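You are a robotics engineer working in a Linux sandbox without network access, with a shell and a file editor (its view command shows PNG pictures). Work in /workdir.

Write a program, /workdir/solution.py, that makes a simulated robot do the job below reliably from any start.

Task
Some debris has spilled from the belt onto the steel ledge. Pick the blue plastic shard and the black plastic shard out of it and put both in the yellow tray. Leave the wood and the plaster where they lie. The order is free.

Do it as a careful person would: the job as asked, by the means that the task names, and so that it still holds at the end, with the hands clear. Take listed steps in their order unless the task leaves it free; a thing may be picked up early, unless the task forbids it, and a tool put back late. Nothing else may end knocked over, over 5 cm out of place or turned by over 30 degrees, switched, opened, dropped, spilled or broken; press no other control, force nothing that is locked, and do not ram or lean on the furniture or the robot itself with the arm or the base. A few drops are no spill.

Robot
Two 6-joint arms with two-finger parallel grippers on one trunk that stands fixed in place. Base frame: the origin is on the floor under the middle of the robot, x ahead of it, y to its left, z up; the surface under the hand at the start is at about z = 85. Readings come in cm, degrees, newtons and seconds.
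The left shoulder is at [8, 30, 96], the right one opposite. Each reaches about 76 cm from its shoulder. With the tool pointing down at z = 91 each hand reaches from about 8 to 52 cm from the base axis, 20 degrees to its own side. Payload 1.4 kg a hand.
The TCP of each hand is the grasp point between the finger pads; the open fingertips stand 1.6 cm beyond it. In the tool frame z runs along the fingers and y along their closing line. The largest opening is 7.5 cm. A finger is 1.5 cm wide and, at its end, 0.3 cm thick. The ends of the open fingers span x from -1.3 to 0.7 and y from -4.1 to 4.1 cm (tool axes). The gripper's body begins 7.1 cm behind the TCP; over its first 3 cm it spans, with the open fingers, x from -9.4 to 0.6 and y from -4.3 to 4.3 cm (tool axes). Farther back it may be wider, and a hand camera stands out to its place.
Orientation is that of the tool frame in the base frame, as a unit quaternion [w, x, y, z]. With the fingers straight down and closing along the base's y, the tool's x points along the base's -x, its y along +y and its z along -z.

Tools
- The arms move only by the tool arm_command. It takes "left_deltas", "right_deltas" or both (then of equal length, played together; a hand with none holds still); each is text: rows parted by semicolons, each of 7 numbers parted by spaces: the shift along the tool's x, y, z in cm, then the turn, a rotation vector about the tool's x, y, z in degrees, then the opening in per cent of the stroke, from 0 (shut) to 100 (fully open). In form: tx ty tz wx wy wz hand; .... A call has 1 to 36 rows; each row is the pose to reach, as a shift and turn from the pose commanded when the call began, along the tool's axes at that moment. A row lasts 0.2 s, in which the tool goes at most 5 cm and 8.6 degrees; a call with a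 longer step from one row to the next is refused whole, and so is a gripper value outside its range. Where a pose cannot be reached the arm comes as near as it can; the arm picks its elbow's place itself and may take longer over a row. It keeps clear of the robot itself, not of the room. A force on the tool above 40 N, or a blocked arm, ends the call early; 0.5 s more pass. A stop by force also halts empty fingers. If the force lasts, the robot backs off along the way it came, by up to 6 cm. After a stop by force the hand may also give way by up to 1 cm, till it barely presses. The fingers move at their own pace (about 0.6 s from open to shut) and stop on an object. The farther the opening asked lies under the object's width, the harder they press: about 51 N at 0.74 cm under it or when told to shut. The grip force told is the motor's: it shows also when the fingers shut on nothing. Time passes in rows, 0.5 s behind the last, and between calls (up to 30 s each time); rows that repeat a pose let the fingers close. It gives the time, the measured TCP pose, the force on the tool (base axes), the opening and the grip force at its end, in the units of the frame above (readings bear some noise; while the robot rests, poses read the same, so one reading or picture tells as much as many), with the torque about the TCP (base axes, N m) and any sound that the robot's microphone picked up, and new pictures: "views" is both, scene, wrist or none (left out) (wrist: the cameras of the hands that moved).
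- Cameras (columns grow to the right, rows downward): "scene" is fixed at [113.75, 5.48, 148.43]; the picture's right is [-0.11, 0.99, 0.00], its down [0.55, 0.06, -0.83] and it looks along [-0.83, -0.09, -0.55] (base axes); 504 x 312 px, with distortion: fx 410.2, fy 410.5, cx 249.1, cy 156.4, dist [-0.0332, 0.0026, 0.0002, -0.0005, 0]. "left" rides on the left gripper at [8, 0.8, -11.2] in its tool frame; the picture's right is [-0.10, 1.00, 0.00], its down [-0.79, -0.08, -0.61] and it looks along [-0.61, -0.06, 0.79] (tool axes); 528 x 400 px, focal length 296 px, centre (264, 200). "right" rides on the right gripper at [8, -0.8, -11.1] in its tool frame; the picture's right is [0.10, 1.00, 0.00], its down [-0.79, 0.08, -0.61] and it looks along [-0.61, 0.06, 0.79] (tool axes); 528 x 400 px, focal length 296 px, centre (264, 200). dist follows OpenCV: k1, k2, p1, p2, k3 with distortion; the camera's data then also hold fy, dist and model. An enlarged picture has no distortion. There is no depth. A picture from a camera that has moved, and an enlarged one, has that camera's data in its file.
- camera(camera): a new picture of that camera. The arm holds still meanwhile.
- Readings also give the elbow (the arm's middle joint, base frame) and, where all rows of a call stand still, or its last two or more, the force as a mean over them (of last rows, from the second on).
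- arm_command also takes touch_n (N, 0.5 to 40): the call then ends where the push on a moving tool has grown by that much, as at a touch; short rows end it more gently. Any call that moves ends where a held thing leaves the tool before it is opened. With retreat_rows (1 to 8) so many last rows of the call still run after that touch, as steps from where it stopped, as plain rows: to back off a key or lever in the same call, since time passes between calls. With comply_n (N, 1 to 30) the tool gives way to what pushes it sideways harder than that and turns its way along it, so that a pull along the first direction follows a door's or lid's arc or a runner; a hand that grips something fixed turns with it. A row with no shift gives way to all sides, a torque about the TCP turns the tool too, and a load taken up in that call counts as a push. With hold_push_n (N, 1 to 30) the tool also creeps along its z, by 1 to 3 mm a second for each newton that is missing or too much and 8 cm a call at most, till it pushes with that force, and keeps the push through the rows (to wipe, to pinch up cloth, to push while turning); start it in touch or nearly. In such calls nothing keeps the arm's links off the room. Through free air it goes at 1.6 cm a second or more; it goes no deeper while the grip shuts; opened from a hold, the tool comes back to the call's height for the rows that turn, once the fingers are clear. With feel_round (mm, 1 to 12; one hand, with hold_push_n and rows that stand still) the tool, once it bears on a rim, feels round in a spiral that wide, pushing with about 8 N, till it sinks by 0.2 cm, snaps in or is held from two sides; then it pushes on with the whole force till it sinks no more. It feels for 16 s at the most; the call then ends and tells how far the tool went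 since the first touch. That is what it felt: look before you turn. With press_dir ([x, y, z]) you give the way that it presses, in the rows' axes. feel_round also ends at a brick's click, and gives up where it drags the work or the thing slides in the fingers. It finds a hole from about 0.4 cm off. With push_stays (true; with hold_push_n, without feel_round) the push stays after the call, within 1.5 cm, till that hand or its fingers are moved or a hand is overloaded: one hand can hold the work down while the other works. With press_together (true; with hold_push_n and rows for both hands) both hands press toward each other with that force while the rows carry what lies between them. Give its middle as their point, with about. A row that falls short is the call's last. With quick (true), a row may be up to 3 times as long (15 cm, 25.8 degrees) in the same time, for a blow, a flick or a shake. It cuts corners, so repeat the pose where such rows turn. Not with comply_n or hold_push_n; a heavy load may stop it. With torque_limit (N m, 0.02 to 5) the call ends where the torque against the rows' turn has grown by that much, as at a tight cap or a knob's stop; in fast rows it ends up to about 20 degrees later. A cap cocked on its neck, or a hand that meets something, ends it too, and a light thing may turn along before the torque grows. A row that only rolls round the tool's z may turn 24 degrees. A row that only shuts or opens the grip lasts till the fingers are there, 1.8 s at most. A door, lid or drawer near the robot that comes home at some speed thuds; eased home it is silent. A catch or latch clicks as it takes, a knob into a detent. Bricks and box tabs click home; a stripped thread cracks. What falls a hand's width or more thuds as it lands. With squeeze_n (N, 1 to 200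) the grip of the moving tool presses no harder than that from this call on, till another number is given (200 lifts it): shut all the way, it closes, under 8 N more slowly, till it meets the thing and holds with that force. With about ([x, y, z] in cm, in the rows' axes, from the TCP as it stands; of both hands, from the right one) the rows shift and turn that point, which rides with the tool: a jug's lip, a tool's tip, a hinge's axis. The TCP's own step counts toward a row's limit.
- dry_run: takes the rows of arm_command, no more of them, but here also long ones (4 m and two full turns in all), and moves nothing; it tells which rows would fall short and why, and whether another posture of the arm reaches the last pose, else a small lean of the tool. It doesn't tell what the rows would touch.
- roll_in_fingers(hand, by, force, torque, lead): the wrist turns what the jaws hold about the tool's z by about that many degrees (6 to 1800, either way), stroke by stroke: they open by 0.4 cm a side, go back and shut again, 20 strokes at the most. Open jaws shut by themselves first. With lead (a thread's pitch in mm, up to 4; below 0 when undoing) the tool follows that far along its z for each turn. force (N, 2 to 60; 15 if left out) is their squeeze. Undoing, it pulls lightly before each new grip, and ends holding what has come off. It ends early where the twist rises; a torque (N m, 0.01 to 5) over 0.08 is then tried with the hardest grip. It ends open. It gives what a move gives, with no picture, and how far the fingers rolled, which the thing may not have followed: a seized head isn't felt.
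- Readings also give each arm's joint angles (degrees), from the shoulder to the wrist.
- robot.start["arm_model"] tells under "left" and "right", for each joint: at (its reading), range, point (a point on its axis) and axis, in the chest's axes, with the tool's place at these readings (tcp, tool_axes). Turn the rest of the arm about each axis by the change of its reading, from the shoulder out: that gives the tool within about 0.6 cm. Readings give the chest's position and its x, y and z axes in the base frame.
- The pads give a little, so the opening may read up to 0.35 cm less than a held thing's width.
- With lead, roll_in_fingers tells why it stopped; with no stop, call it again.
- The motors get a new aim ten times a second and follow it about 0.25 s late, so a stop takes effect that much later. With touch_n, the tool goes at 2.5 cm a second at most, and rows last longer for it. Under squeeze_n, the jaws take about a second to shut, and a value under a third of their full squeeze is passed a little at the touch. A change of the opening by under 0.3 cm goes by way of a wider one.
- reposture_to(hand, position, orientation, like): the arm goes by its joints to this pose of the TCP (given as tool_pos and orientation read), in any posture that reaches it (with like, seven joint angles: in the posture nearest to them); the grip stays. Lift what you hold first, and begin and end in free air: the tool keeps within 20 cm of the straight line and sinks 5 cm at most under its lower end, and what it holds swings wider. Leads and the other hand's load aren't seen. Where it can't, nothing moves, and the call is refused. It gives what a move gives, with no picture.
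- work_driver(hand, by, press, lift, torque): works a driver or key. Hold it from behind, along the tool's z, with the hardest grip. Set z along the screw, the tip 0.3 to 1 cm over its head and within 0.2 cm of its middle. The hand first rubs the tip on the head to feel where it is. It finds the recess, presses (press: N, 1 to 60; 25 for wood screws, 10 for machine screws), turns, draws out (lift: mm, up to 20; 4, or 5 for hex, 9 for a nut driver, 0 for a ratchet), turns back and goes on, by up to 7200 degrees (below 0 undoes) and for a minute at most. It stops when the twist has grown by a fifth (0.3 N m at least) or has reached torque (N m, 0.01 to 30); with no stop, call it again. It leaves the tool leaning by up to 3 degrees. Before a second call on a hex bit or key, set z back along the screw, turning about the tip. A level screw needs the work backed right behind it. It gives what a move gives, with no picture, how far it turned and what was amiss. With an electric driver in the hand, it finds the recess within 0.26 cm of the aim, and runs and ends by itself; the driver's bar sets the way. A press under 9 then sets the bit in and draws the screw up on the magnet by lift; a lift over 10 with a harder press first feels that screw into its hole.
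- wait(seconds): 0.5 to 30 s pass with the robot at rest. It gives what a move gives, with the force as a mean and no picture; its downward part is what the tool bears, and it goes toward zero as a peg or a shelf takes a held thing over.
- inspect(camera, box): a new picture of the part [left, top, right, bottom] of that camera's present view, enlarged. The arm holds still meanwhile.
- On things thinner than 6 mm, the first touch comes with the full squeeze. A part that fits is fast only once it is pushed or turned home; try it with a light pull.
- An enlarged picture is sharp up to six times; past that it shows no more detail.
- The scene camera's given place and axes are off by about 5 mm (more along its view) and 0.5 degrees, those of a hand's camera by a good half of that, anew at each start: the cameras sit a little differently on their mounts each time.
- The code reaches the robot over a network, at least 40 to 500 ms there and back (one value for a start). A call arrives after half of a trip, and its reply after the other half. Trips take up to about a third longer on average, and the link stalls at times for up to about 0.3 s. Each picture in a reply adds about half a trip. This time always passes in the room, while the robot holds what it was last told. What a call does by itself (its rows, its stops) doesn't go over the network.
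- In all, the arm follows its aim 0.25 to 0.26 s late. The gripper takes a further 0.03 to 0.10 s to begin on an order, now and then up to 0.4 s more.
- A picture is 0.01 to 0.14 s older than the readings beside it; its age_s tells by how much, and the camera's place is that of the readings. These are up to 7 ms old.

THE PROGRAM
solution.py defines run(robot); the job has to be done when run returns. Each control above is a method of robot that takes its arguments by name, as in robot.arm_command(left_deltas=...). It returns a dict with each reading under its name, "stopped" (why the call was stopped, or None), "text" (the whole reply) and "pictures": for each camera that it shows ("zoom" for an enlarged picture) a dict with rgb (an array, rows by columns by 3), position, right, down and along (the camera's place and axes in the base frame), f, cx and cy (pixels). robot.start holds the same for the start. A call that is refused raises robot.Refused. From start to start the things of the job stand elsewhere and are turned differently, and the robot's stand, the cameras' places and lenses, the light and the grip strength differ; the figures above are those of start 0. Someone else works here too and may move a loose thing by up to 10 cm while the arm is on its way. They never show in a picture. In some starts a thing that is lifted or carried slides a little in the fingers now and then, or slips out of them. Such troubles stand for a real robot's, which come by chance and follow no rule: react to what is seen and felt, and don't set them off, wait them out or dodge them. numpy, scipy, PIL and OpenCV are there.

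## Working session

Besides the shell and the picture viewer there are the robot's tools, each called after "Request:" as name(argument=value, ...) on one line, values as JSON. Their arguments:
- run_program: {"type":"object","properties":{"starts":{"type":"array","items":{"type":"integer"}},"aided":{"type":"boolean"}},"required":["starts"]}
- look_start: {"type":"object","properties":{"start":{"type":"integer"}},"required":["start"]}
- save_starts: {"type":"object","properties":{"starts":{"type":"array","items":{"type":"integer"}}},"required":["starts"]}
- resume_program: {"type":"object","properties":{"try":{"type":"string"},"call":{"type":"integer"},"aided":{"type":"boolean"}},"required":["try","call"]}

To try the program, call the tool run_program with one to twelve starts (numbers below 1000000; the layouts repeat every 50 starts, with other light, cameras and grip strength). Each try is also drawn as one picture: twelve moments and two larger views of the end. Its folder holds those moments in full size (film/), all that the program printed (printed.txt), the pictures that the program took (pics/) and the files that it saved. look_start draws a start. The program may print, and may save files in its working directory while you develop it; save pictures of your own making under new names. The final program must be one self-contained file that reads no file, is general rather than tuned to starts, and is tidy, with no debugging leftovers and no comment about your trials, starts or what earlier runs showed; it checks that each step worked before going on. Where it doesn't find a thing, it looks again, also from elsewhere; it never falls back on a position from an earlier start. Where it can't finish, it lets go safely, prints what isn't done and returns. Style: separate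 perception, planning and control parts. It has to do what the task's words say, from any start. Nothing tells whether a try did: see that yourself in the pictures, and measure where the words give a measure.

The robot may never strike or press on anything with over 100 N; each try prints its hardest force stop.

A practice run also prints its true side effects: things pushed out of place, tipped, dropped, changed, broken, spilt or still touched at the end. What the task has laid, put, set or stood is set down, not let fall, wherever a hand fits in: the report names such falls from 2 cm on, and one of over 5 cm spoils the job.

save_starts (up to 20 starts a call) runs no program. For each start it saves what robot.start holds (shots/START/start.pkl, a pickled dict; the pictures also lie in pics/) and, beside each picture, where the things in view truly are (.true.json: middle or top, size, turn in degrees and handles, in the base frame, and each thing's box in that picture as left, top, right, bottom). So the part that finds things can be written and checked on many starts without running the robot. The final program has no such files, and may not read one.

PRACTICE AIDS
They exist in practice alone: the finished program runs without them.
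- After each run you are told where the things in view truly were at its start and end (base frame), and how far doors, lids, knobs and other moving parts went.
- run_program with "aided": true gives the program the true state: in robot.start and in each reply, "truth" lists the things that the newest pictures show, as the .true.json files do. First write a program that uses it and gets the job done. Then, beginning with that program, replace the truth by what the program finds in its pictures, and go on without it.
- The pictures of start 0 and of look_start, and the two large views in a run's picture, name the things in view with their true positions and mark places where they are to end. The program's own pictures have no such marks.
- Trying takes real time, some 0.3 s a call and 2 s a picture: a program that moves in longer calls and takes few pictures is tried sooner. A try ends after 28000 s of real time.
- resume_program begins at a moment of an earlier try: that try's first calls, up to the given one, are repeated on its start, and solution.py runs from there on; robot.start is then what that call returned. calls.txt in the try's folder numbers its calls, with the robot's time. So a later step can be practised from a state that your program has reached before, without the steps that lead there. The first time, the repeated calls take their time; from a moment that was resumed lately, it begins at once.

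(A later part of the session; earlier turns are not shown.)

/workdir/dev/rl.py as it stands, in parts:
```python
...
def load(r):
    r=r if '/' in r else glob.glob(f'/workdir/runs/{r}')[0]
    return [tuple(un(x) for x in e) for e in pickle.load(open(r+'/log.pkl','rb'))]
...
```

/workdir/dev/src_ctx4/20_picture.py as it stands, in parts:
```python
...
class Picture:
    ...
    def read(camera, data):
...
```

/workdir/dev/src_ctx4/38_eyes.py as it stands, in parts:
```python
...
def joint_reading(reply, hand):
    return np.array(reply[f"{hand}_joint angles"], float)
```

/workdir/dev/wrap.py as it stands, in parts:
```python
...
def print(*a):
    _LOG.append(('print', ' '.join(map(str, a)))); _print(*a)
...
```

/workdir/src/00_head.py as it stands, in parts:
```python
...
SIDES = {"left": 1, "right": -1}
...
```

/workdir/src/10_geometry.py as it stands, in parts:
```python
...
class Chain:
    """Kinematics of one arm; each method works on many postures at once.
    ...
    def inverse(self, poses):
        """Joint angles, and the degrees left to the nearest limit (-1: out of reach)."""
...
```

View /workdir/dev/m1.png

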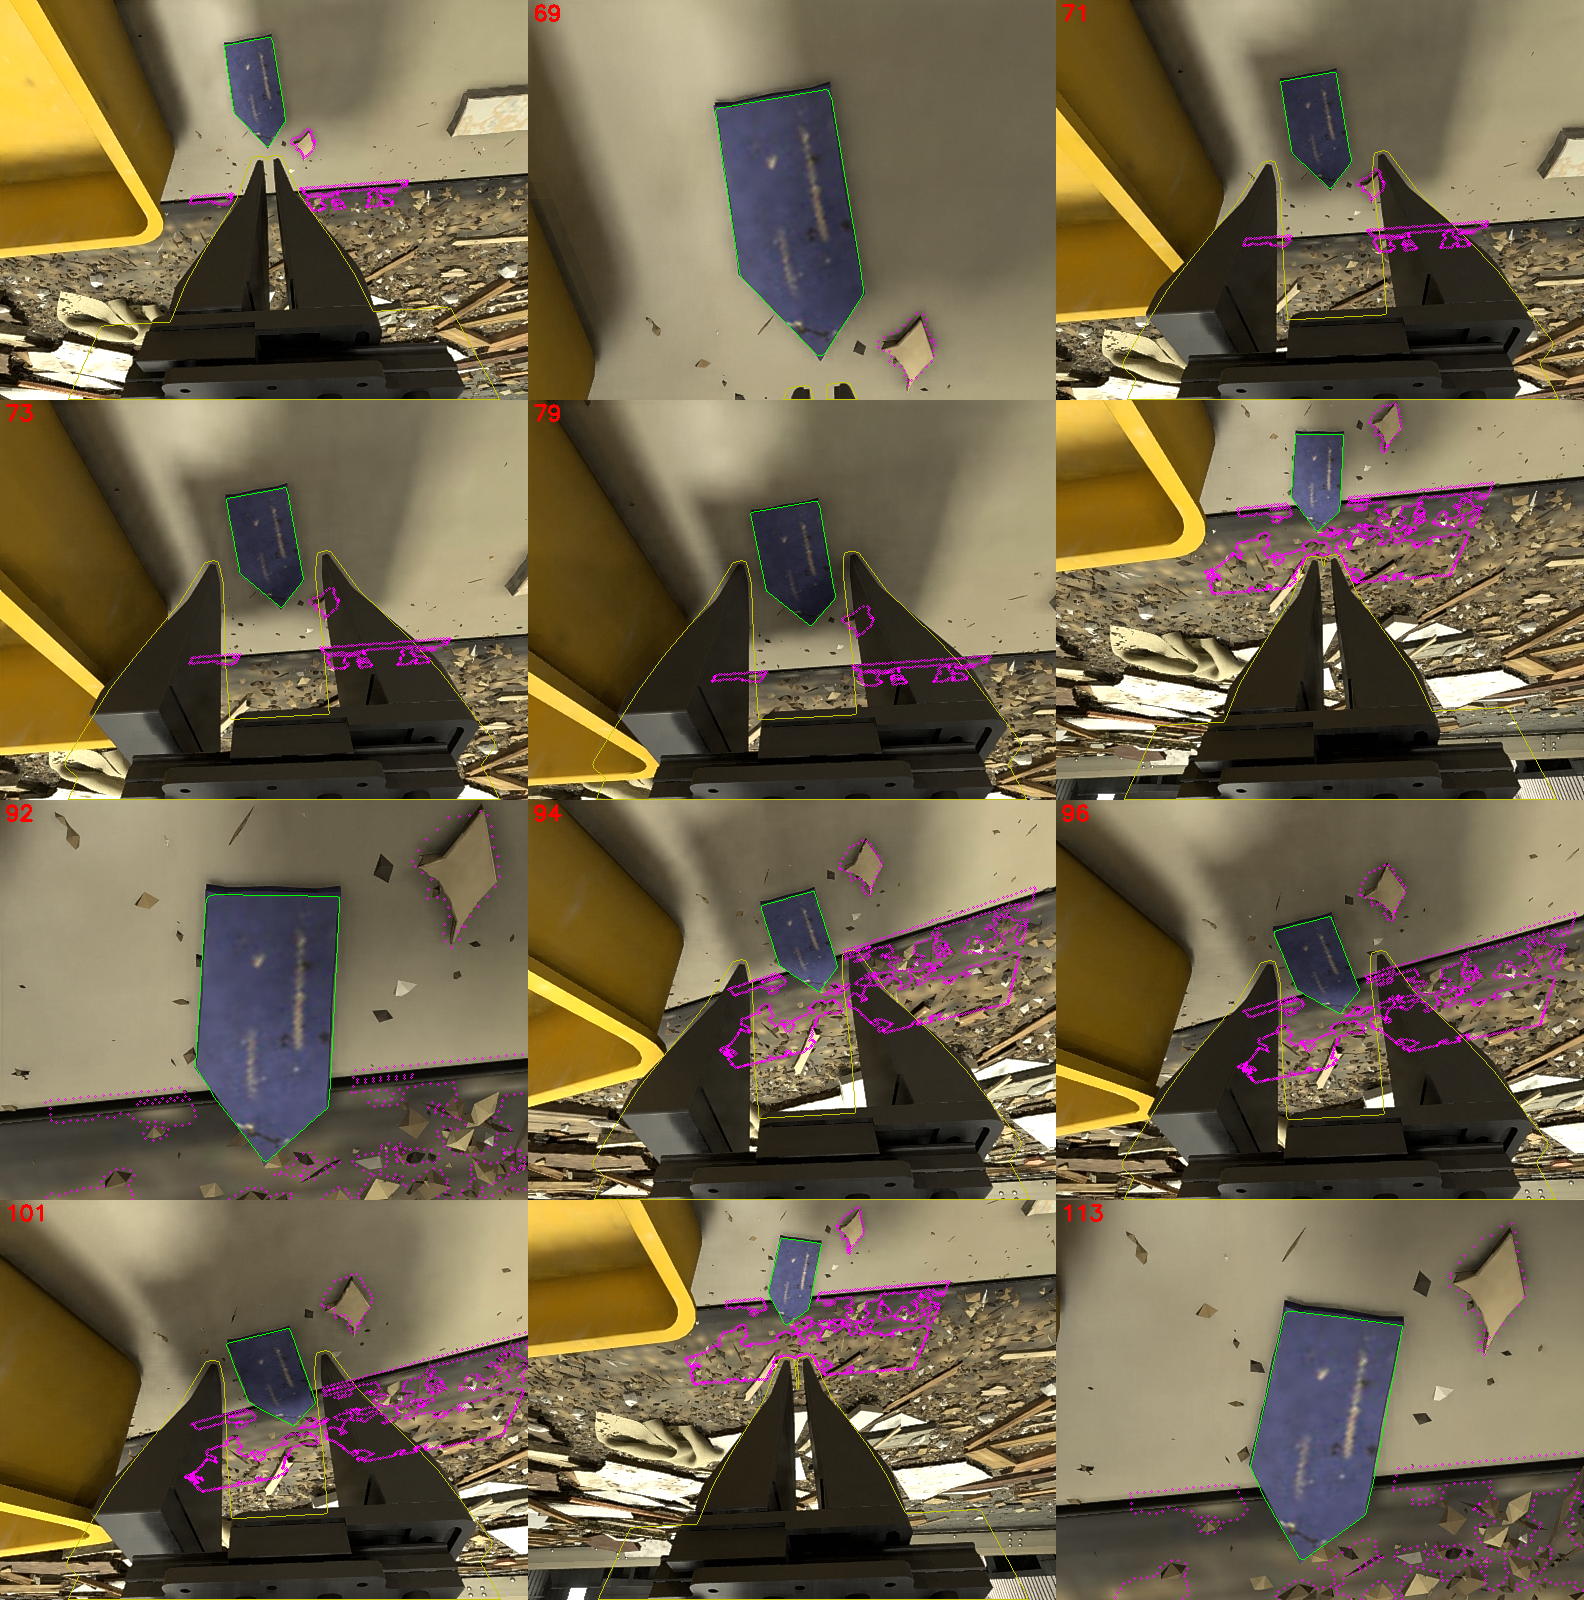

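```bash
cd /workdir && python3 dev/rl.py 018_start59 50 100 | grep -v "rest<" | sed 's/; the commanded pose is now the measured one//g; s/(the readings are from after the stop)//g' | grep -v "'print'" | cut -c1-190 | head -64; cp dev/m1.png dev/m2.png;  python3 dev/rl.py 018_start107 64 88 | grep -v "rest<" | cut -c1-200
```

```text
   study blue (array([53.55, 19.17]), array([7.7, 3.3]), 1.3, True)
   GRASP [55.39 20.24 85.3 ] y55p8 op 2.6  cost 3.7 state [46.  -3.7 93.6  6.1  0.5  1.7 -0.2  0.1 -0.2  0.3 -1.2  2.1 -0.1 -0.  -0. ]
52 143s follow<go<home_in l tip [57.12 19.69 89.16] lag [ 1.73 -0.55  0.37] [-0.9 -4.2 -0.6] w 2.59 F -0.3   
   refind (array([-0.28,  0.16]), -0.3)
54 148s glide<hop l tip [60.31 18.96 87.51] lag [ 6.95 -1.97  0.22] [ -2.9 -14.9  -0.2] w 2.59 F -1.7 stopped in row 8 (left hand): the force on the tool passed its limit at 40 N   
55 154s follow<go<look_from l tip [51.46 19.2  93.63] lag [-0.33  0.03  0.43] [0.4 1.5 0.5] w 0.56 F 2.8   
   study blue (array([53.62, 19.02]), array([7.6, 3.3]), 1.2, True)
   GRASP [53.17 17.59 85.3 ] y105p-10 op 0.5 SLIDE[-1.1  6.2] cost 10.3 state [46.1 -3.8 93.5  5.9  0.3  1.6 -0.3  0.2 -0.4  0.3 -1.2  2.2 -0.1 -0.1 -0. ]
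58 169s follow<go<home_in l tip [52.73 17.73 90.06] lag [-0.44  0.13  1.26] [ 0.4  0.2 -0.3] w 0.56 F 1.8   
   refind (array([-0.29,  0.32]), 0.2)
60 174s glide<hop l tip [52.88 18.   88.57] lag [-0.45  0.23  1.27] [ 0.2  0.2 -0. ] w 0.56 F 1.4   
   refind (array([-0.04, -0.04]), -0.2)
62 178s glide<shift<lower l tip [52.83 17.99 85.76] lag [-0.5   0.22  1.32] [ 0.2  0.2 -0. ] w 0.56 F 2.6   
63 179s glide<shift<lower l tip [52.89 17.95 85.72] lag [-0.45  0.18  1.63] [ 0.1 -0.  -0.1] w 0.56 F 4.1    wood[55.8, 20.5, 85.5]38
64 180s glide<shift<lower l tip [52.89 17.91 85.68] lag [-0.44  0.13  1.94] [-0.4 -0.   0. ] w 0.56 F 7.6    blue[54.2, 19.3, 85.1]45 wood[55.9, 20.5, 85.5]38
   refind (array([ 0.12, -0.33]), 0.3)
66 183s glide<shift<slide l tip [53.   17.86 85.6 ] lag [-0.33  0.09  2.56] [-1.2 -0.3  0. ] w 0.56 F 7.0    blue[54.2, 19.2, 85.1]45 wood[56.0, 20.4, 85.5]38
67 187s glide<shift<slide l tip [52.66 22.47 85.57] lag [ 0.45 -1.56  2.56] [-3.9 -2.2 -0.9] w 0.56 F 4.1    blue[54.0, 22.7, 85.1]43 wood[55.8, 23.6, 85.5]37
68 190s glide<shift<lift l tip [51.32 23.79 89.17] lag [-0.91 -0.19 -0.43] [-0.6  2.2  0. ] w 0.56 F -2.0    blue[53.2, 23.4, 85.1]42 wood[55.0, 24.3, 85.5]36
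69 196s follow<go<look_from l tip [51.86 24.   94.27] lag [-0.55  0.07  0.87] [-0.3  0.7  0.3] w 0.56 F -1.1   
   study blue (array([52.75, 22.97]), array([7.6, 3.3]), 0.9, True)
   GRASP [54.63 23.72 85.3 ] y55p8 op 2.6  cost 2.5 state [46.1 -3.8 93.5  5.7  0.3  1.8 -0.4  0.3 -0.4  0.3 -1.2  2.2 -0.1 -0.1 -0. ]
72 203s follow<go<home_in l tip [54.03 23.53 89.81] lag [-0.6  -0.19  1.01] [ 0.   0.5 -0.6] w 2.68 F 0.2   
   refind (array([0.28, 0.21]), 0.4)
74 208s glide<hop l tip [54.59 24.41 86.92] lag [-0.91  0.3  -0.38] [ 0.3  2.6 -0.1] w 2.68 F 1.4   
   refind (array([-0.09, -0.24]), -0.2)
76 213s glide<hop l tip [54.87 23.66 86.91] lag [-0.86  0.26 -0.39] [ 0.2  2.6 -0.2] w 2.68 F 1.0   
77 214s glide<shift<lower l tip [54.88 23.65 85.86] lag [-0.85  0.25 -0.23] [ 0.3  2.3 -0.3] w 2.68 F 1.1   
78 216s glide<shift<lower l tip [54.98 23.64 85.61] lag [-0.75  0.24 -0.13] [ 0.2  2.1 -0.3] w 2.68 F 0.4   
79 217s glide<shift<lower l tip [54.95 23.62 85.49] lag [-0.78  0.22  0.1 ] [ 0.3  2.  -0.2] w 2.68 F 1.8   
80 218s glide<shift<lower l tip [54.95 23.61 85.46] lag [-0.78  0.22  0.42] [ 0.2  1.8 -0.2] w 2.68 F 3.2   
   refind (array([-0.18, -0.08]), -0.1)
82 224s set_fingers<grip l tip [54.99 23.63 85.5 ] lag [-0.74  0.24  0.46] [ 0.2  1.3 -0. ] w 1.38 F -0.4    blue[53.6, 23.1, 85.1]42 wood[55.2, 24.0, 85.9]34 tilt22
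83 228s glide<hop l tip [55.73 18.82 85.69] lag [-1.06 -0.04 -0.47] [ 0.2  2.4 -0.1] w 1.38 F 1.5    wood[55.5, 19.3, 85.8]37 tilt20
84 230s glide<shift<lower l tip [55.72 18.83 85.65] lag [-1.07 -0.03 -0.38] [ 0.2  2.4 -0.1] w 1.38 F -0.5    wood[55.6, 19.4, 85.8]37 tilt20
85 231s glide<shift<lower l tip [55.9  18.84 85.36] lag [-0.88 -0.02 -0.32] [ 0.3  2.1 -0.1] w 1.38 F 0.9    wood[55.8, 19.4, 85.5]37 tilt21
86 232s glide<shift<lower l tip [55.9  18.8  85.31] lag [-0.89 -0.06 -0.02] [ 0.2  1.9 -0.1] w 1.37 F 2.8   
87 234s glide<shift<lower l tip [55.88 18.82 85.27] lag [-0.91 -0.04  0.29] [ 0.2  1.8 -0.1] w 1.38 F 2.1   
88 235s set_fingers<set_down<move_wo l tip [55.91 18.8  85.26] lag [-0.87 -0.06  0.28] [ 0.2  1.6 -0.1] w 2.29 F -0.5    wood[55.8, 19.3, 85.2]36
89 238s glide<shift<lift l tip [62.72 17.29 90.03] lag [ 5.97 -1.51  0.82] [ -2.7 -13.8  -0.3] w 2.29 F -2.3 stopped in row 7 (left hand): the force on the tool passed its limit at 40 N   
90 239s follow<go<look_from l tip [59.71 18.07 85.61] lag [ 7.21 -4.98 -7.73] [-10.6  -3.   57. ] w 1.86 F 0.7 stopped in row 2 (left hand): the force on the tool passed its limit at 40 N   
91 241s glide<shift<lift l tip [60.51 17.79 86.76] lag [ 0.8  -0.28 -2.85] [-0.7 -2.2 -0.2] w 1.12 F -2.2 stopped in row 4 (left hand): the force on the tool passed its limit at 40 N   
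92 243s follow<go<look_from l tip [59.86 17.86 85.75] lag [ 6.49 -1.23 -7.6 ] [-10.6  -2.9  57. ] w 0.0 F 1.3 stopped in row 3 (left hand): the force on the tool passed its limit at 40 N   
93 244s glide<shift<lift l tip [60.72 17.66 87.41] lag [ 0.86 -0.2  -2.33] [-0.8 -2.9 -0. ] w 0.6 F 0.9 stopped in row 5 (left hand): the force on the tool passed its limit at 40 N  OOR 
94 247s follow<go<look_from l tip [60.42 17.77 93.32] lag [10.4  -6.33 -5.95] [-25.8   7.6  98.7] w 0.59 F 1.2 stopped in row 8 (left hand): the force on the tool passed its limit at 40 N   
95 251s follow<go<look_from l tip [50.09  7.99 99.12] lag [ 0.15 -0.01 -0.15] [ 0.1 -0.4  0.4] w 0.59 F 3.4   
97 257s follow<go<look_from l tip [52.09 39.99 99.21] lag [ 0.   -0.01 -0.07] [-0.3 -0.3  0.4] w 0.59 F 3.6   
99 264s follow<go<look_from l tip [ 29.11   9.8  100.28] lag [ 0.26 -0.19 -0.11] [-0.5 -1.5 -0.2] w 0.59 F 1.4   
   study blue (array([52.78, 31.36]), array([7.6, 3.3]), 1.2, False)
   GRASP [52.57 31.13 85.  ] y30p8 op 5.0  cost 2.1 state [44.2  5.1 91.1 -0.1 -0.5  1.8 -0.   0.1  0.   2.3  0.3  1.   0.2 -0.1 -0.1]
65 172s follow<go<home_in l tip [52.45 30.89 88.1 ] lag [-0.12 -0.23 -0.4 ] [-0.5  0.9 -0.9] w 4.96 F 1.6    blue[53.2, 31.4, 85.1]33 tray[44.2, 4.8, 88.7]91 black[42.1, -4.4, 85.8]39 wood[58.0, 32.5,
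   refind (array([-0.14,  0.06]), 0.0)
67 176s glide<hop l tip [52.51 31.46 86.55] lag [-0.06  0.05 -0.45] [-0.4  0.8 -0.3] w 4.96 F 2.1   
   refind (array([-0.03, -0.25]), -0.2)
69 180s glide<hop l tip [52.37 30.96 86.67] lag [-0.09  0.08 -0.33] [-0.3  0.5 -0.3] w 4.96 F 0.6   
70 182s glide<shift<lower l tip [52.28 30.93 85.5 ] lag [-0.18  0.05 -0.24] [-0.3  0.6 -0.3] w 4.96 F 0.7   
71 183s glide<shift<lower l tip [52.33 30.95 85.24] lag [-0.13  0.06 -0.15] [-0.3  0.4 -0.3] w 4.96 F 0.8   
72 184s glide<shift<lower l tip [52.31 30.92 84.91] lag [-0.15  0.03 -0.13] [-0.4  0.4 -0.2] w 4.96 F 1.6   
73 186s glide<shift<lower l tip [52.31 30.92 84.86] lag [-0.15  0.03  0.18] [-0.2  0.2 -0.2] w 4.97 F 2.9   
74 187s glide<shift<lower l tip [52.32 30.96 84.84] lag [-0.14  0.07  0.51] [-0.2  0.2 -0.2] w 4.97 F 3.0   
   refind (array([0.06, 0.03]), 0.0)
76 190s glide<shift<put_in_tray l tip [52.33 30.95 84.82] lag [-0.13  0.07  1.19] [-0.3  0.2 -0.2] w 4.97 F 6.2   
77 194s set_fingers<grip l tip [52.56 30.93 84.8 ] lag [0.1  0.04 1.16] [-0.3 -0.8 -0.1] w 0.02 F 1.6    blue[65.7, 38.7, 85.1]36 wood[62.1, 31.4, 85.2]22
78 195s set_fingers<grip l tip [52.56 30.93 84.79] lag [0.1  0.04 1.15] [-0.3 -0.8 -0.1] w 0.02 F 2.0   
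79 196s set_fingers<grip l tip [52.56 30.93 84.79] lag [0.1  0.04 1.15] [-0.3 -0.8 -0.1] w 0.02 F 2.4   
80 198s set_fingers<grip l tip [52.56 30.93 84.79] lag [0.1  0.04 1.15] [-0.3 -0.8 -0.1] w 0.02 F 2.7   
   ('print', 'blue shard: the fingers hold nothing')
81 200s glide<shift<lift l tip [52.55 30.9  89.19] lag [0.09 0.01 0.4 ] [-0.2 -0.3 -0.2] w 0.02 F -1.7   
82 203s follow<go<look_from l tip [52.54 31.51 93.66] lag [-0.09  0.14  0.26] [ 0.2 -0.2  0.4] w 0.58 F -2.4   
84 208s follow<go<look_from l tip [61.82 38.21 93.29] lag [-0.07 -0.33  0.53] [ 0.2 -0.  -0.1] w 0.58 F -0.4   
86 211s follow<go<look_from l tip [61.86 38.19 92.65] lag [-0.03 -0.35 -0.11] [-0.1  0.4 -0.1] w 0.58 F 2.7   
   ('print', 'blue shard: it is not to be seen')
88 216s follow<go<look_from l tip [50.16 24.44 98.76] lag [ 0.2   0.39 -0.52] [0.2 0.4 0.4] w 0.58 F 4.6   
```

View /workdir/dev/m2.png

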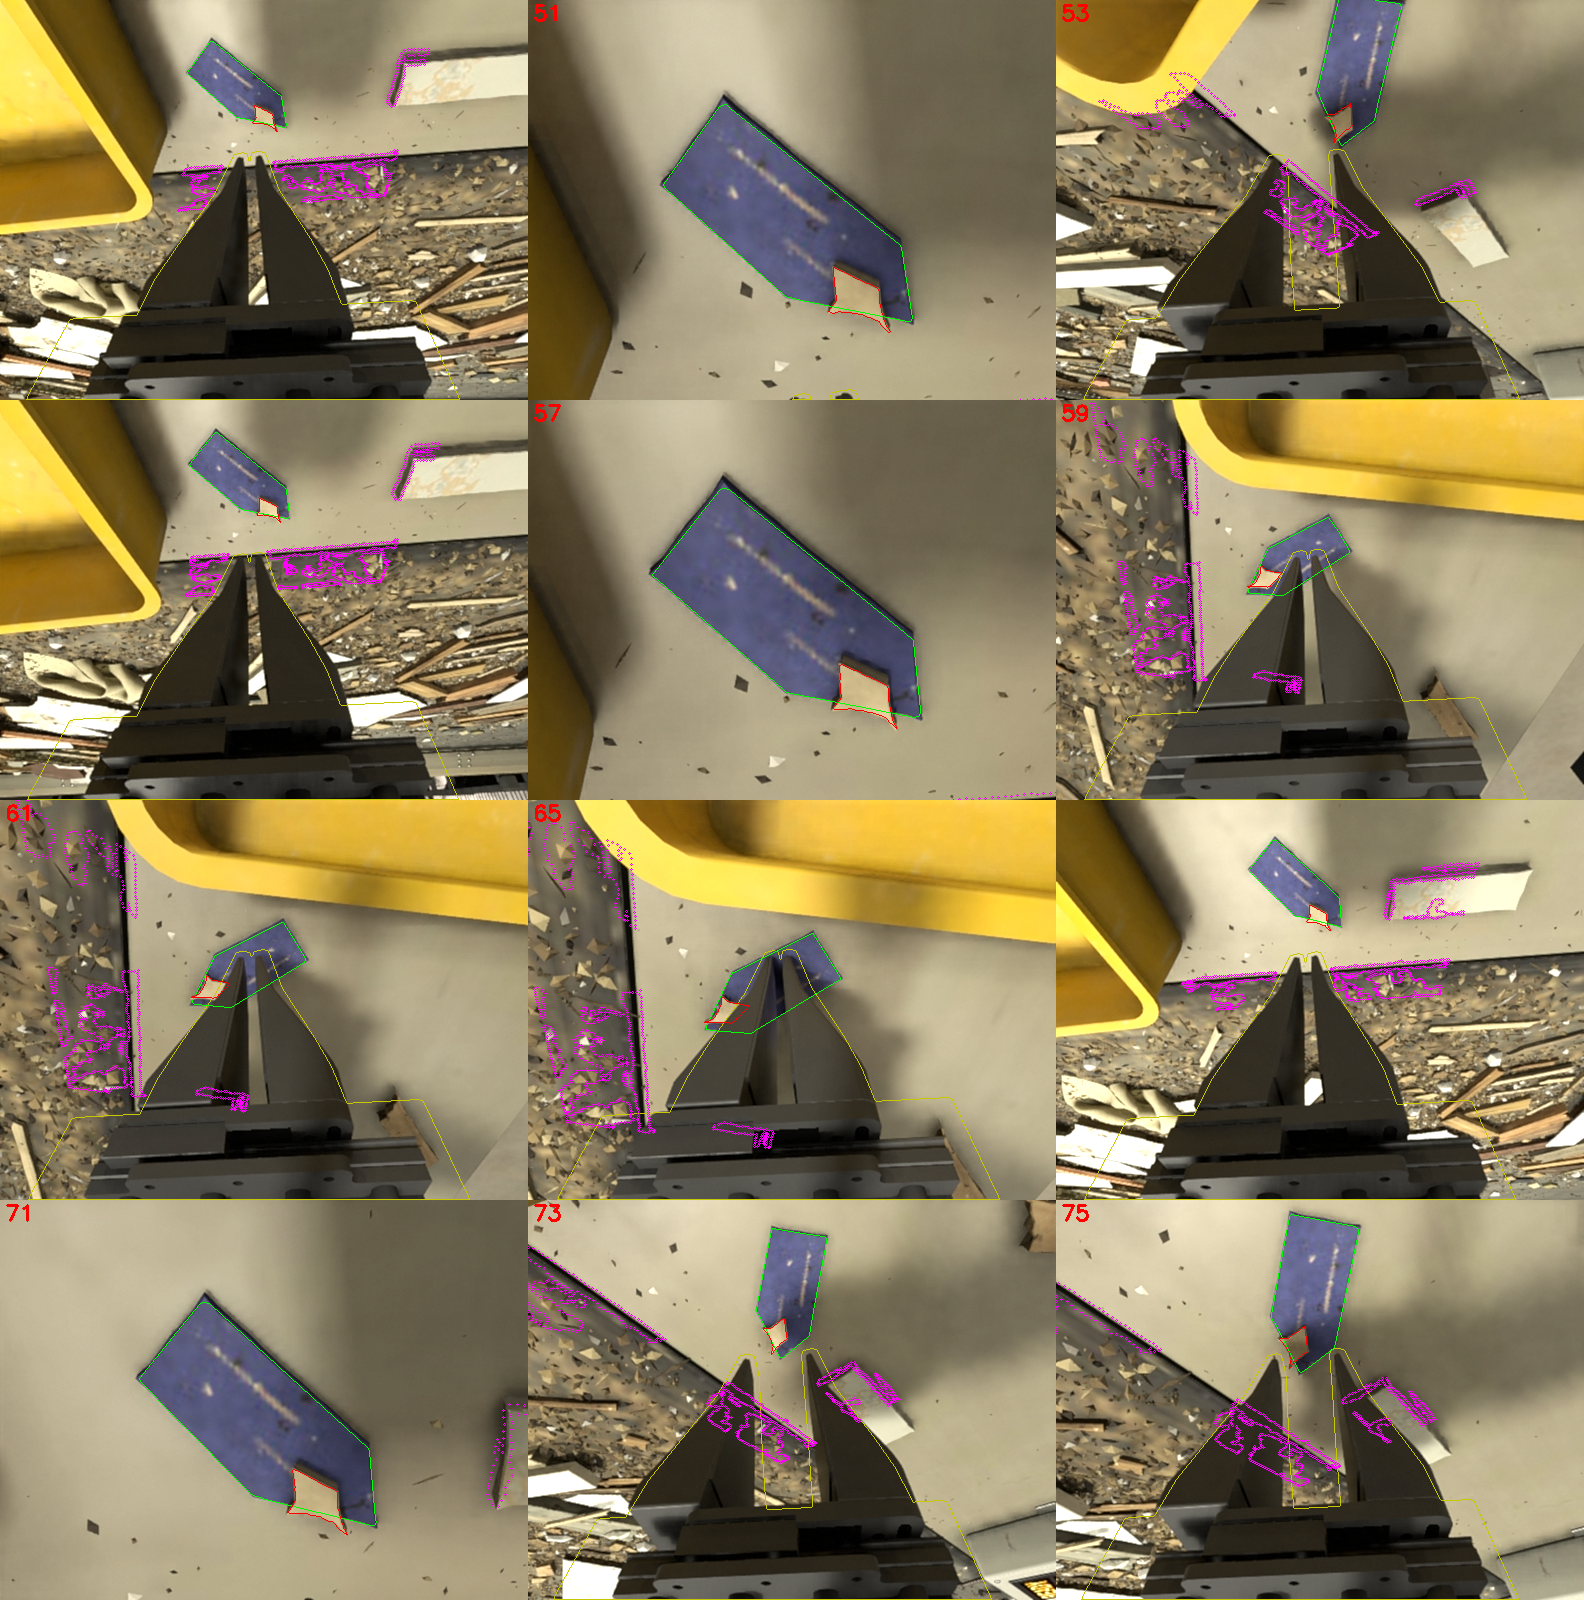

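```bash
cd /workdir && cat > dev/t22.py <<'E'
__name__='x'; exec(open('/workdir/dev/rl.py').read())
L=load(sys.argv[1]); want=set(map(int,sys.argv[2:])); ch={h:Chain(L[0][3],h) for h in SIDES}
print(ch['left'].low,ch['left'].high)
for e in L:
    if e[0]=='>play': h,aim,err=e[1]
    if e[0]=='call' and e[4] in want and 'left_width' in e[3]:
        o=e[3]; c=ch[h]; q,room=c.inverse([aim])
        print(e[4],'read',joint_reading(o,h)[c.live],'aim',q[0].round(1),room.round(1),'F',o[h+'_force'],'T',o[h+'_torque'],'elbow',o[h+'_elbow'])
        if o['stopped']: print('    ',[l for l in o['text'].split('\n') if not l.startswith(('left_','right_','chest','clock'))][:4])
E
python3 dev/t22.py 018_start59 49 52 54 55 72 74 83 88 89 90 91 92 93 94 95 | cut -c1-420; python3 dev/t22.py 013_start18 85 87 94 | cut -c1-300
```

```text
[-148.  -88.    2.  -88.    2. -118.] [173. 118. 175.  88. 178. 118.]
49 read [12.  47.5 42.3 73.7 91.  10. ] aim [12.2 48.  42.2 73.8 91.4 10.2] [10.] F [-2.8, 1.2, -0.6] T [-0.01, -0.08, -0.02] elbow [27.05, 25.43, 113.68]
52 read [ 9.7 57.6 33.9 74.7 96.5 62.2] aim [ 9.5 57.9 33.6 79.  96.7 62.6] [7.9] F [0.0, -0.8, -0.3] T [-0.13, -0.5, -0.05] elbow [30.08, 26.0, 110.2]
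54 read [ 9.7 62.8 29.2 68.3 97.3 63.9] aim [ 9.2 60.3 32.5 82.4 97.7 63.6] [5.6] F [0.9, 0.1, -1.7] T [-0.02, -0.06, 0.0] elbow [31.09, 25.74, 107.94]
     ["left joints allow a turn about the tool's z of: [0.0, -50.0]", 'stops so far: 1, the hardest at 40 N', 'stopped in row 8 (left hand): the force on the tool passed its limit at 40 N (the readings are from after the stop); the commanded pose is now the measured one']
55 read [14.3 35.8 63.1 57.6 95.2 13. ] aim [14.3 34.8 66.1 54.1 95.  12.5] [16.] F [9.1, -1.9, 2.8] T [0.01, 0.07, 0.02] elbow [22.97, 25.86, 117.39]
72 read [ 5.9 51.9 42.3 77.1 96.9 58. ] aim [ 5.6 52.6 43.5 74.8 97.  58.3] [10.4] F [-4.1, -0.2, 0.2] T [0.0, 0.01, -0.02] elbow [28.92, 27.66, 112.4]
74 read [ 4.7 53.7 45.9 72.6 96.9 58. ] aim [ 4.9 52.8 46.9 70.  96.8 58.4] [11.2] F [9.6, 0.7, 1.4] T [0.01, 0.04, -0.03] elbow [29.08, 28.01, 111.69]
83 read [10.9 58.7 39.4 73.7 98.3 67.6] aim [10.6 58.6 38.8 72.1 98.4 67.5] [9.2] F [13.6, -3.3, 1.5] T [0.03, 0.04, 0.05] elbow [30.06, 25.36, 109.85]
88 read [10.8 57.7 42.4 71.  98.3 67.6] aim [10.6 58.1 42.3 69.  98.4 67.5] [10.1] F [-2.4, 0.0, -0.5] T [0.01, 0.02, 0.03] elbow [29.96, 25.23, 110.13]
89 read [10.9 61.1 28.3 66.  98.3 67.5] aim [10.6 63.4 22.2 83.8 98.4 67.5] [4.2] F [-4.5, 0.2, -2.3] T [0.0, -0.1, 0.05] elbow [30.84, 25.33, 108.67]
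     ["left joints allow a turn about the tool's z of: [0.0, -50.0]", 'stops so far: 2, the hardest at 40 N', 'stopped in row 7 (left hand): the force on the tool passed its limit at 40 N (the readings are from after the stop); the commanded pose is now the measured one']
90 read [10.7 63.6 31.1 70.  98.1 66.6] aim [ 8.7 45.5 46.1 72.8 91.3  6.7] [11.] F [6.3, -1.8, 0.7] T [0.0, 0.12, -0.04] elbow [31.19, 25.01, 107.58]
     ["left joints allow a turn about the tool's z of: [10.0, -50.0]", 'stops so far: 3, the hardest at 40 N', 'stopped in row 2 (left hand): the force on the tool passed its limit at 40 N (the readings are from after the stop); the commanded pose is now the measured one']
91 read [10.8 63.1 29.9 69.3 97.8 66.4] aim [10.7 70.8  7.8 85.7 98.1 66.6] [-1.] F [-3.9, 1.3, -2.2] T [-0.01, 0.09, -0.1] elbow [31.11, 25.2, 107.9]
     ["left joints allow a turn about the tool's z of: [0.0, -50.0]", 'stops so far: 4, the hardest at 40 N', 'stopped in row 4 (left hand): the force on the tool passed its limit at 40 N (the readings are from after the stop); the commanded pose is now the measured one']
92 read [10.9 64.1 29.9 70.5 97.8 66.6] aim [12.9 53.5 31.4 79.6 92.1 10.9] [7.4] F [13.7, -1.6, 1.3] T [-0.01, 0.13, -0.06] elbow [31.18, 25.19, 107.34]
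     ["left joints allow a turn about the tool's z of: [10.0, -50.0]", 'stops so far: 5, the hardest at 40 N', 'stopped in row 3 (left hand): the force on the tool passed its limit at 40 N (the readings are from after the stop); the commanded pose is now the measured one']
93 read [10.8 62.8 29.3 69.4 97.6 66.6] aim [10.8 63.8 22.  78.4 97.8 66.7] [-1.] F [5.6, -1.1, 0.9] T [-0.03, 0.07, -0.02] elbow [30.95, 24.99, 108.25]
     ["left hand out of reach, approached as far as the arm can: row 4 (row 4: the arm can't take that pose from this posture; short by 0.6 cm and 0.0 degrees)", "left joints allow a turn about the tool's z of: [0.0, -50.0]", 'stops so far: 6, the hardest at 40 N', 'stopped in row 5 (left hand): the force on the tool passed its limit at 40 N (the readings are from after the stop); the commanded pose is now the measur
94 read [10.6 56.6 28.7 71.7 97.4 66.4] aim [  6.9  28.5  61.5  68.4  77.7 -38.1] [14.9] F [9.3, -1.3, 1.2] T [0.02, 0.13, -0.06] elbow [29.65, 25.59, 110.79]
     ["left joints allow a turn about the tool's z of: [0.0, -50.0]", 'stops so far: 7, the hardest at 40 N', 'stopped in row 8 (left hand): the force on the tool passed its limit at 40 N (the readings are from after the stop); the commanded pose is now the measured one']
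95 read [27.6 44.8 35.1 76.3 99.3 24.7] aim [27.6 45.4 33.5 77.5 98.9 24.4] [7.9] F [7.9, -4.1, 3.4] T [-0.01, 0.05, 0.02] elbow [24.34, 20.38, 114.96]
[-148.  -88.    2.  -88.    2. -118.] [173. 118. 175.  88. 178. 118.]
85 read [ 11.6  37.7  70.5  71.7  89.2 106.2] aim [ 11.6  38.7  70.7  71.4  89.2 106.8] [11.2] F [0.2, 0.1, 1.6] T [0.02, 0.05, -0.08] elbow [24.08, 26.15, 116.81]
87 read [ 11.1  40.   71.7  69.2  89.3 107.1] aim [ 11.4  40.6  72.1  68.8  89.4 107.5] [10.5] F [-0.5, 0.2, 1.2] T [-0.03, 0.02, -0.04] elbow [24.65, 26.57, 116.16]
94 read [ 10.1  38.9  78.2  63.3  89.3 105.9] aim [ 10.4  40.2  79.   62.3  89.6 106.1] [11.9] F [2.8, 0.5, 5.9] T [0.14, -0.03, 0.0] elbow [24.2, 26.59, 116.59]
```

View /workdir/runs/018_start59/film.png

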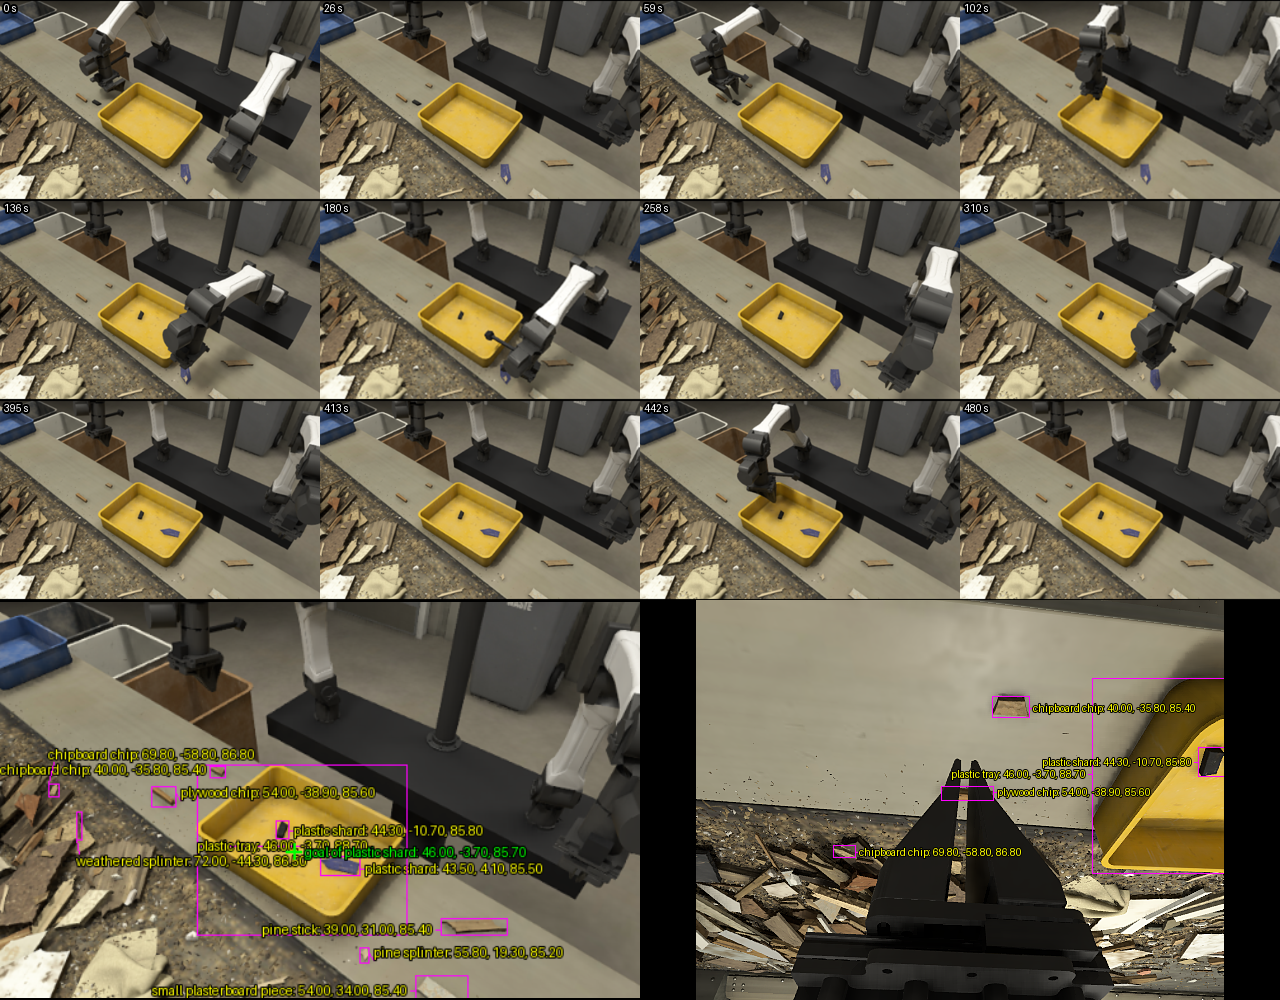

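```bash
cd /workdir && cat > solution.py <<'E'
import numpy as np
from scipy.spatial.transform import Rotation
def run(robot):
    h='left'; o=robot.start
    def R(o):
        w,x,y,z=o[h+'_orientation']; return Rotation.from_quat([x,y,z,w]).as_matrix()
    A=R(o)
    def mv(d,n=2,**k):
        dd=A.T@np.array(d,float)
        rows=[np.r_[dd*s,0,0,0,30] for s in np.r_[np.linspace(0,1,n+1)[1:],1]]
        o=robot.arm_command(left_deltas=';'.join(' '.join(f'{v:.3f}' for v in r) for r in rows),**k)
        print(o[h+'_tool_pos'],o[h+'_joint angles'],'F',o[h+'_force'],'T',o[h+'_torque'],(o['stopped'] or '')[:60],[l[:150] for l in o['text'].split('\n') if 'reach' in l or 'allow' in l])
        return o
    for i in range(9):
        o=mv([0,0,.6])
        if o['stopped']: break
    robot.camera(camera='scene')
    robot.inspect(camera='scene',box=[230,60,450,260])
E
```

```text
(no output)
```

Request:
resume_program(try="018_start59", call=88)

```text
start 59: the program ran to its end; ended at 243 s after 9 calls; force stops 2, the hardest at 40 N; side effects: none; picture: runs/019_start59/film.png
truly, at the start (base frame, cm): plastic shard middle [54.1, 19.4, 85.1], turned 45.0 degrees; plastic tray middle [46.3, -3.7, 88.7], turned -87.0 degrees; plastic shard middle [51.6, -31.2, 85.4], turned -81.0 degrees; pine stick middle [39.0, 31.0, 85.4], turned -50.0 degrees; chipboard chip middle [40.0, -35.8, 85.4], turned -90.0 degrees; small plasterboard piece middle [54.0, 34.0, 85.4], turned -90.0 degrees; plywood chip middle [54.0, -38.9, 85.6], turned -90.0 degrees; pine splinter middle [55.8, 20.6, 85.5], turned 38.0 degrees; weathered offcut middle [73.9, -26.8, 85.7], turned -136.0 degrees; plaster lump middle [74.1, -26.0, 86.9], turned -62.0 degrees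; weathered splinter middle [72.0, -44.3, 86.5], turned -117.0 degrees; plaster lump middle [74.6, -34.9, 85.4], turned -155.0 degrees; pine splinter middle [75.8, -30.2, 86.7], turned -158.0 degrees; plaster lump middle [75.1, -20.0, 86.9], turned -149.0 degrees; pine splinter middle [70.8, 10.0, 85.3], turned -34.0 degrees; chipboard piece middle [74.7, -43.3, 85.6], turned -66.0 degrees
truly, at the end (base frame, cm): plastic shard middle [53.3, 23.3, 85.1], turned 44.0 degrees; plastic tray middle [46.2, -3.6, 88.7], turned -87.0 degrees; plastic shard middle [44.4, -10.6, 85.8], turned 29.0 degrees; pine splinter middle [70.8, 10.0, 85.3], turned -34.0 degrees; small plasterboard piece middle [54.0, 34.0, 85.4], turned -90.0 degrees; chipboard chip middle [40.0, -35.8, 85.4], turned -90.0 degrees; plastic trim piece middle [83.2, 18.8, 86.8], turned -30.0 degrees; pine stick middle [39.0, 31.0, 85.4], turned -50.0 degrees; pine lath middle [83.8, 16.6, 85.6], turned -28.0 degrees; plastic trim piece middle [84.0, 11.6, 86.3], turned -14.0 degrees; plywood chip middle [54.0, -38.9, 85.6], turned -90.0 degrees; pine splinter middle [86.1, 25.8, 86.6], turned -21.0 degrees; plaster lump middle [72.4, -5.8, 85.6], turned -47.0 degrees; weathered offcut middle [88.1, 25.6, 85.7], turned -77.0 degrees; faced panel piece middle [92.8, 3.6, 85.6], turned -9.0 degrees; rag middle [84.8, -6.8, 86.2]
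[56.42, 18.88, 88.39] [10.7, 56.8, 0.0, 41.7, 72.0, 98.5, 67.8] F [-5.8, 0.9, -2.6] T [-0.02, -0.06, 0.03]  ["left joints allow a turn about the tool's z of: [20.0, -50.0]"]
[56.47, 18.83, 89.55] [10.7, 56.4, 0.0, 39.9, 73.6, 98.5, 67.8] F [-6.6, 1.3, -0.8] T [-0.01, -0.07, 0.02]  ["left joints allow a turn about the tool's z of: [20.0, -50.0]"]
[56.55, 18.88, 90.57] [10.7, 56.2, 0.0, 37.8, 75.2, 98.5, 67.8] F [-9.6, 2.4, -1.6] T [-0.02, -0.07, 0.01]  ["left joints allow a turn about the tool's z of: [20.0, -50.0]"]
[57.31, 18.72, 91.08] [10.7, 56.9, 0.0, 35.7, 75.0, 98.5, 67.8] F [-2.8, 0.4, -1.6] T [-0.07, -0.24, 0.02]  ["left joints allow a turn about the tool's z of: [10.0, -50.0]"]
[58.62, 18.47, 91.78] [10.7, 57.8, 0.0, 33.0, 73.7, 98.5, 67.8] F [-13.1, 2.7, -4.7] T [-0.12, -0.64, 0.01]  ["left joints allow a turn about the tool's z of: [10.0, -50.0]"]
[60.47, 18.1, 92.72] [10.7, 58.9, 0.0, 29.6, 71.5, 98.5, 67.8] F [-14.7, 3.2, -6.9] T [-0.24, -1.18, 0.03]  ["left joints allow a turn about the tool's z of: [10.0, -50.0]"]
[61.18, 17.96, 91.25] [10.8, 60.0, 0.0, 31.0, 68.5, 98.6, 67.8] F [13.2, -1.8, 0.8] T [0.0, -0.09, 0.01] stopped in row 3 (left hand): the force on the tool passed i ["left joints allow a turn about the tool's z of: [10.0, -50.0]"]
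```

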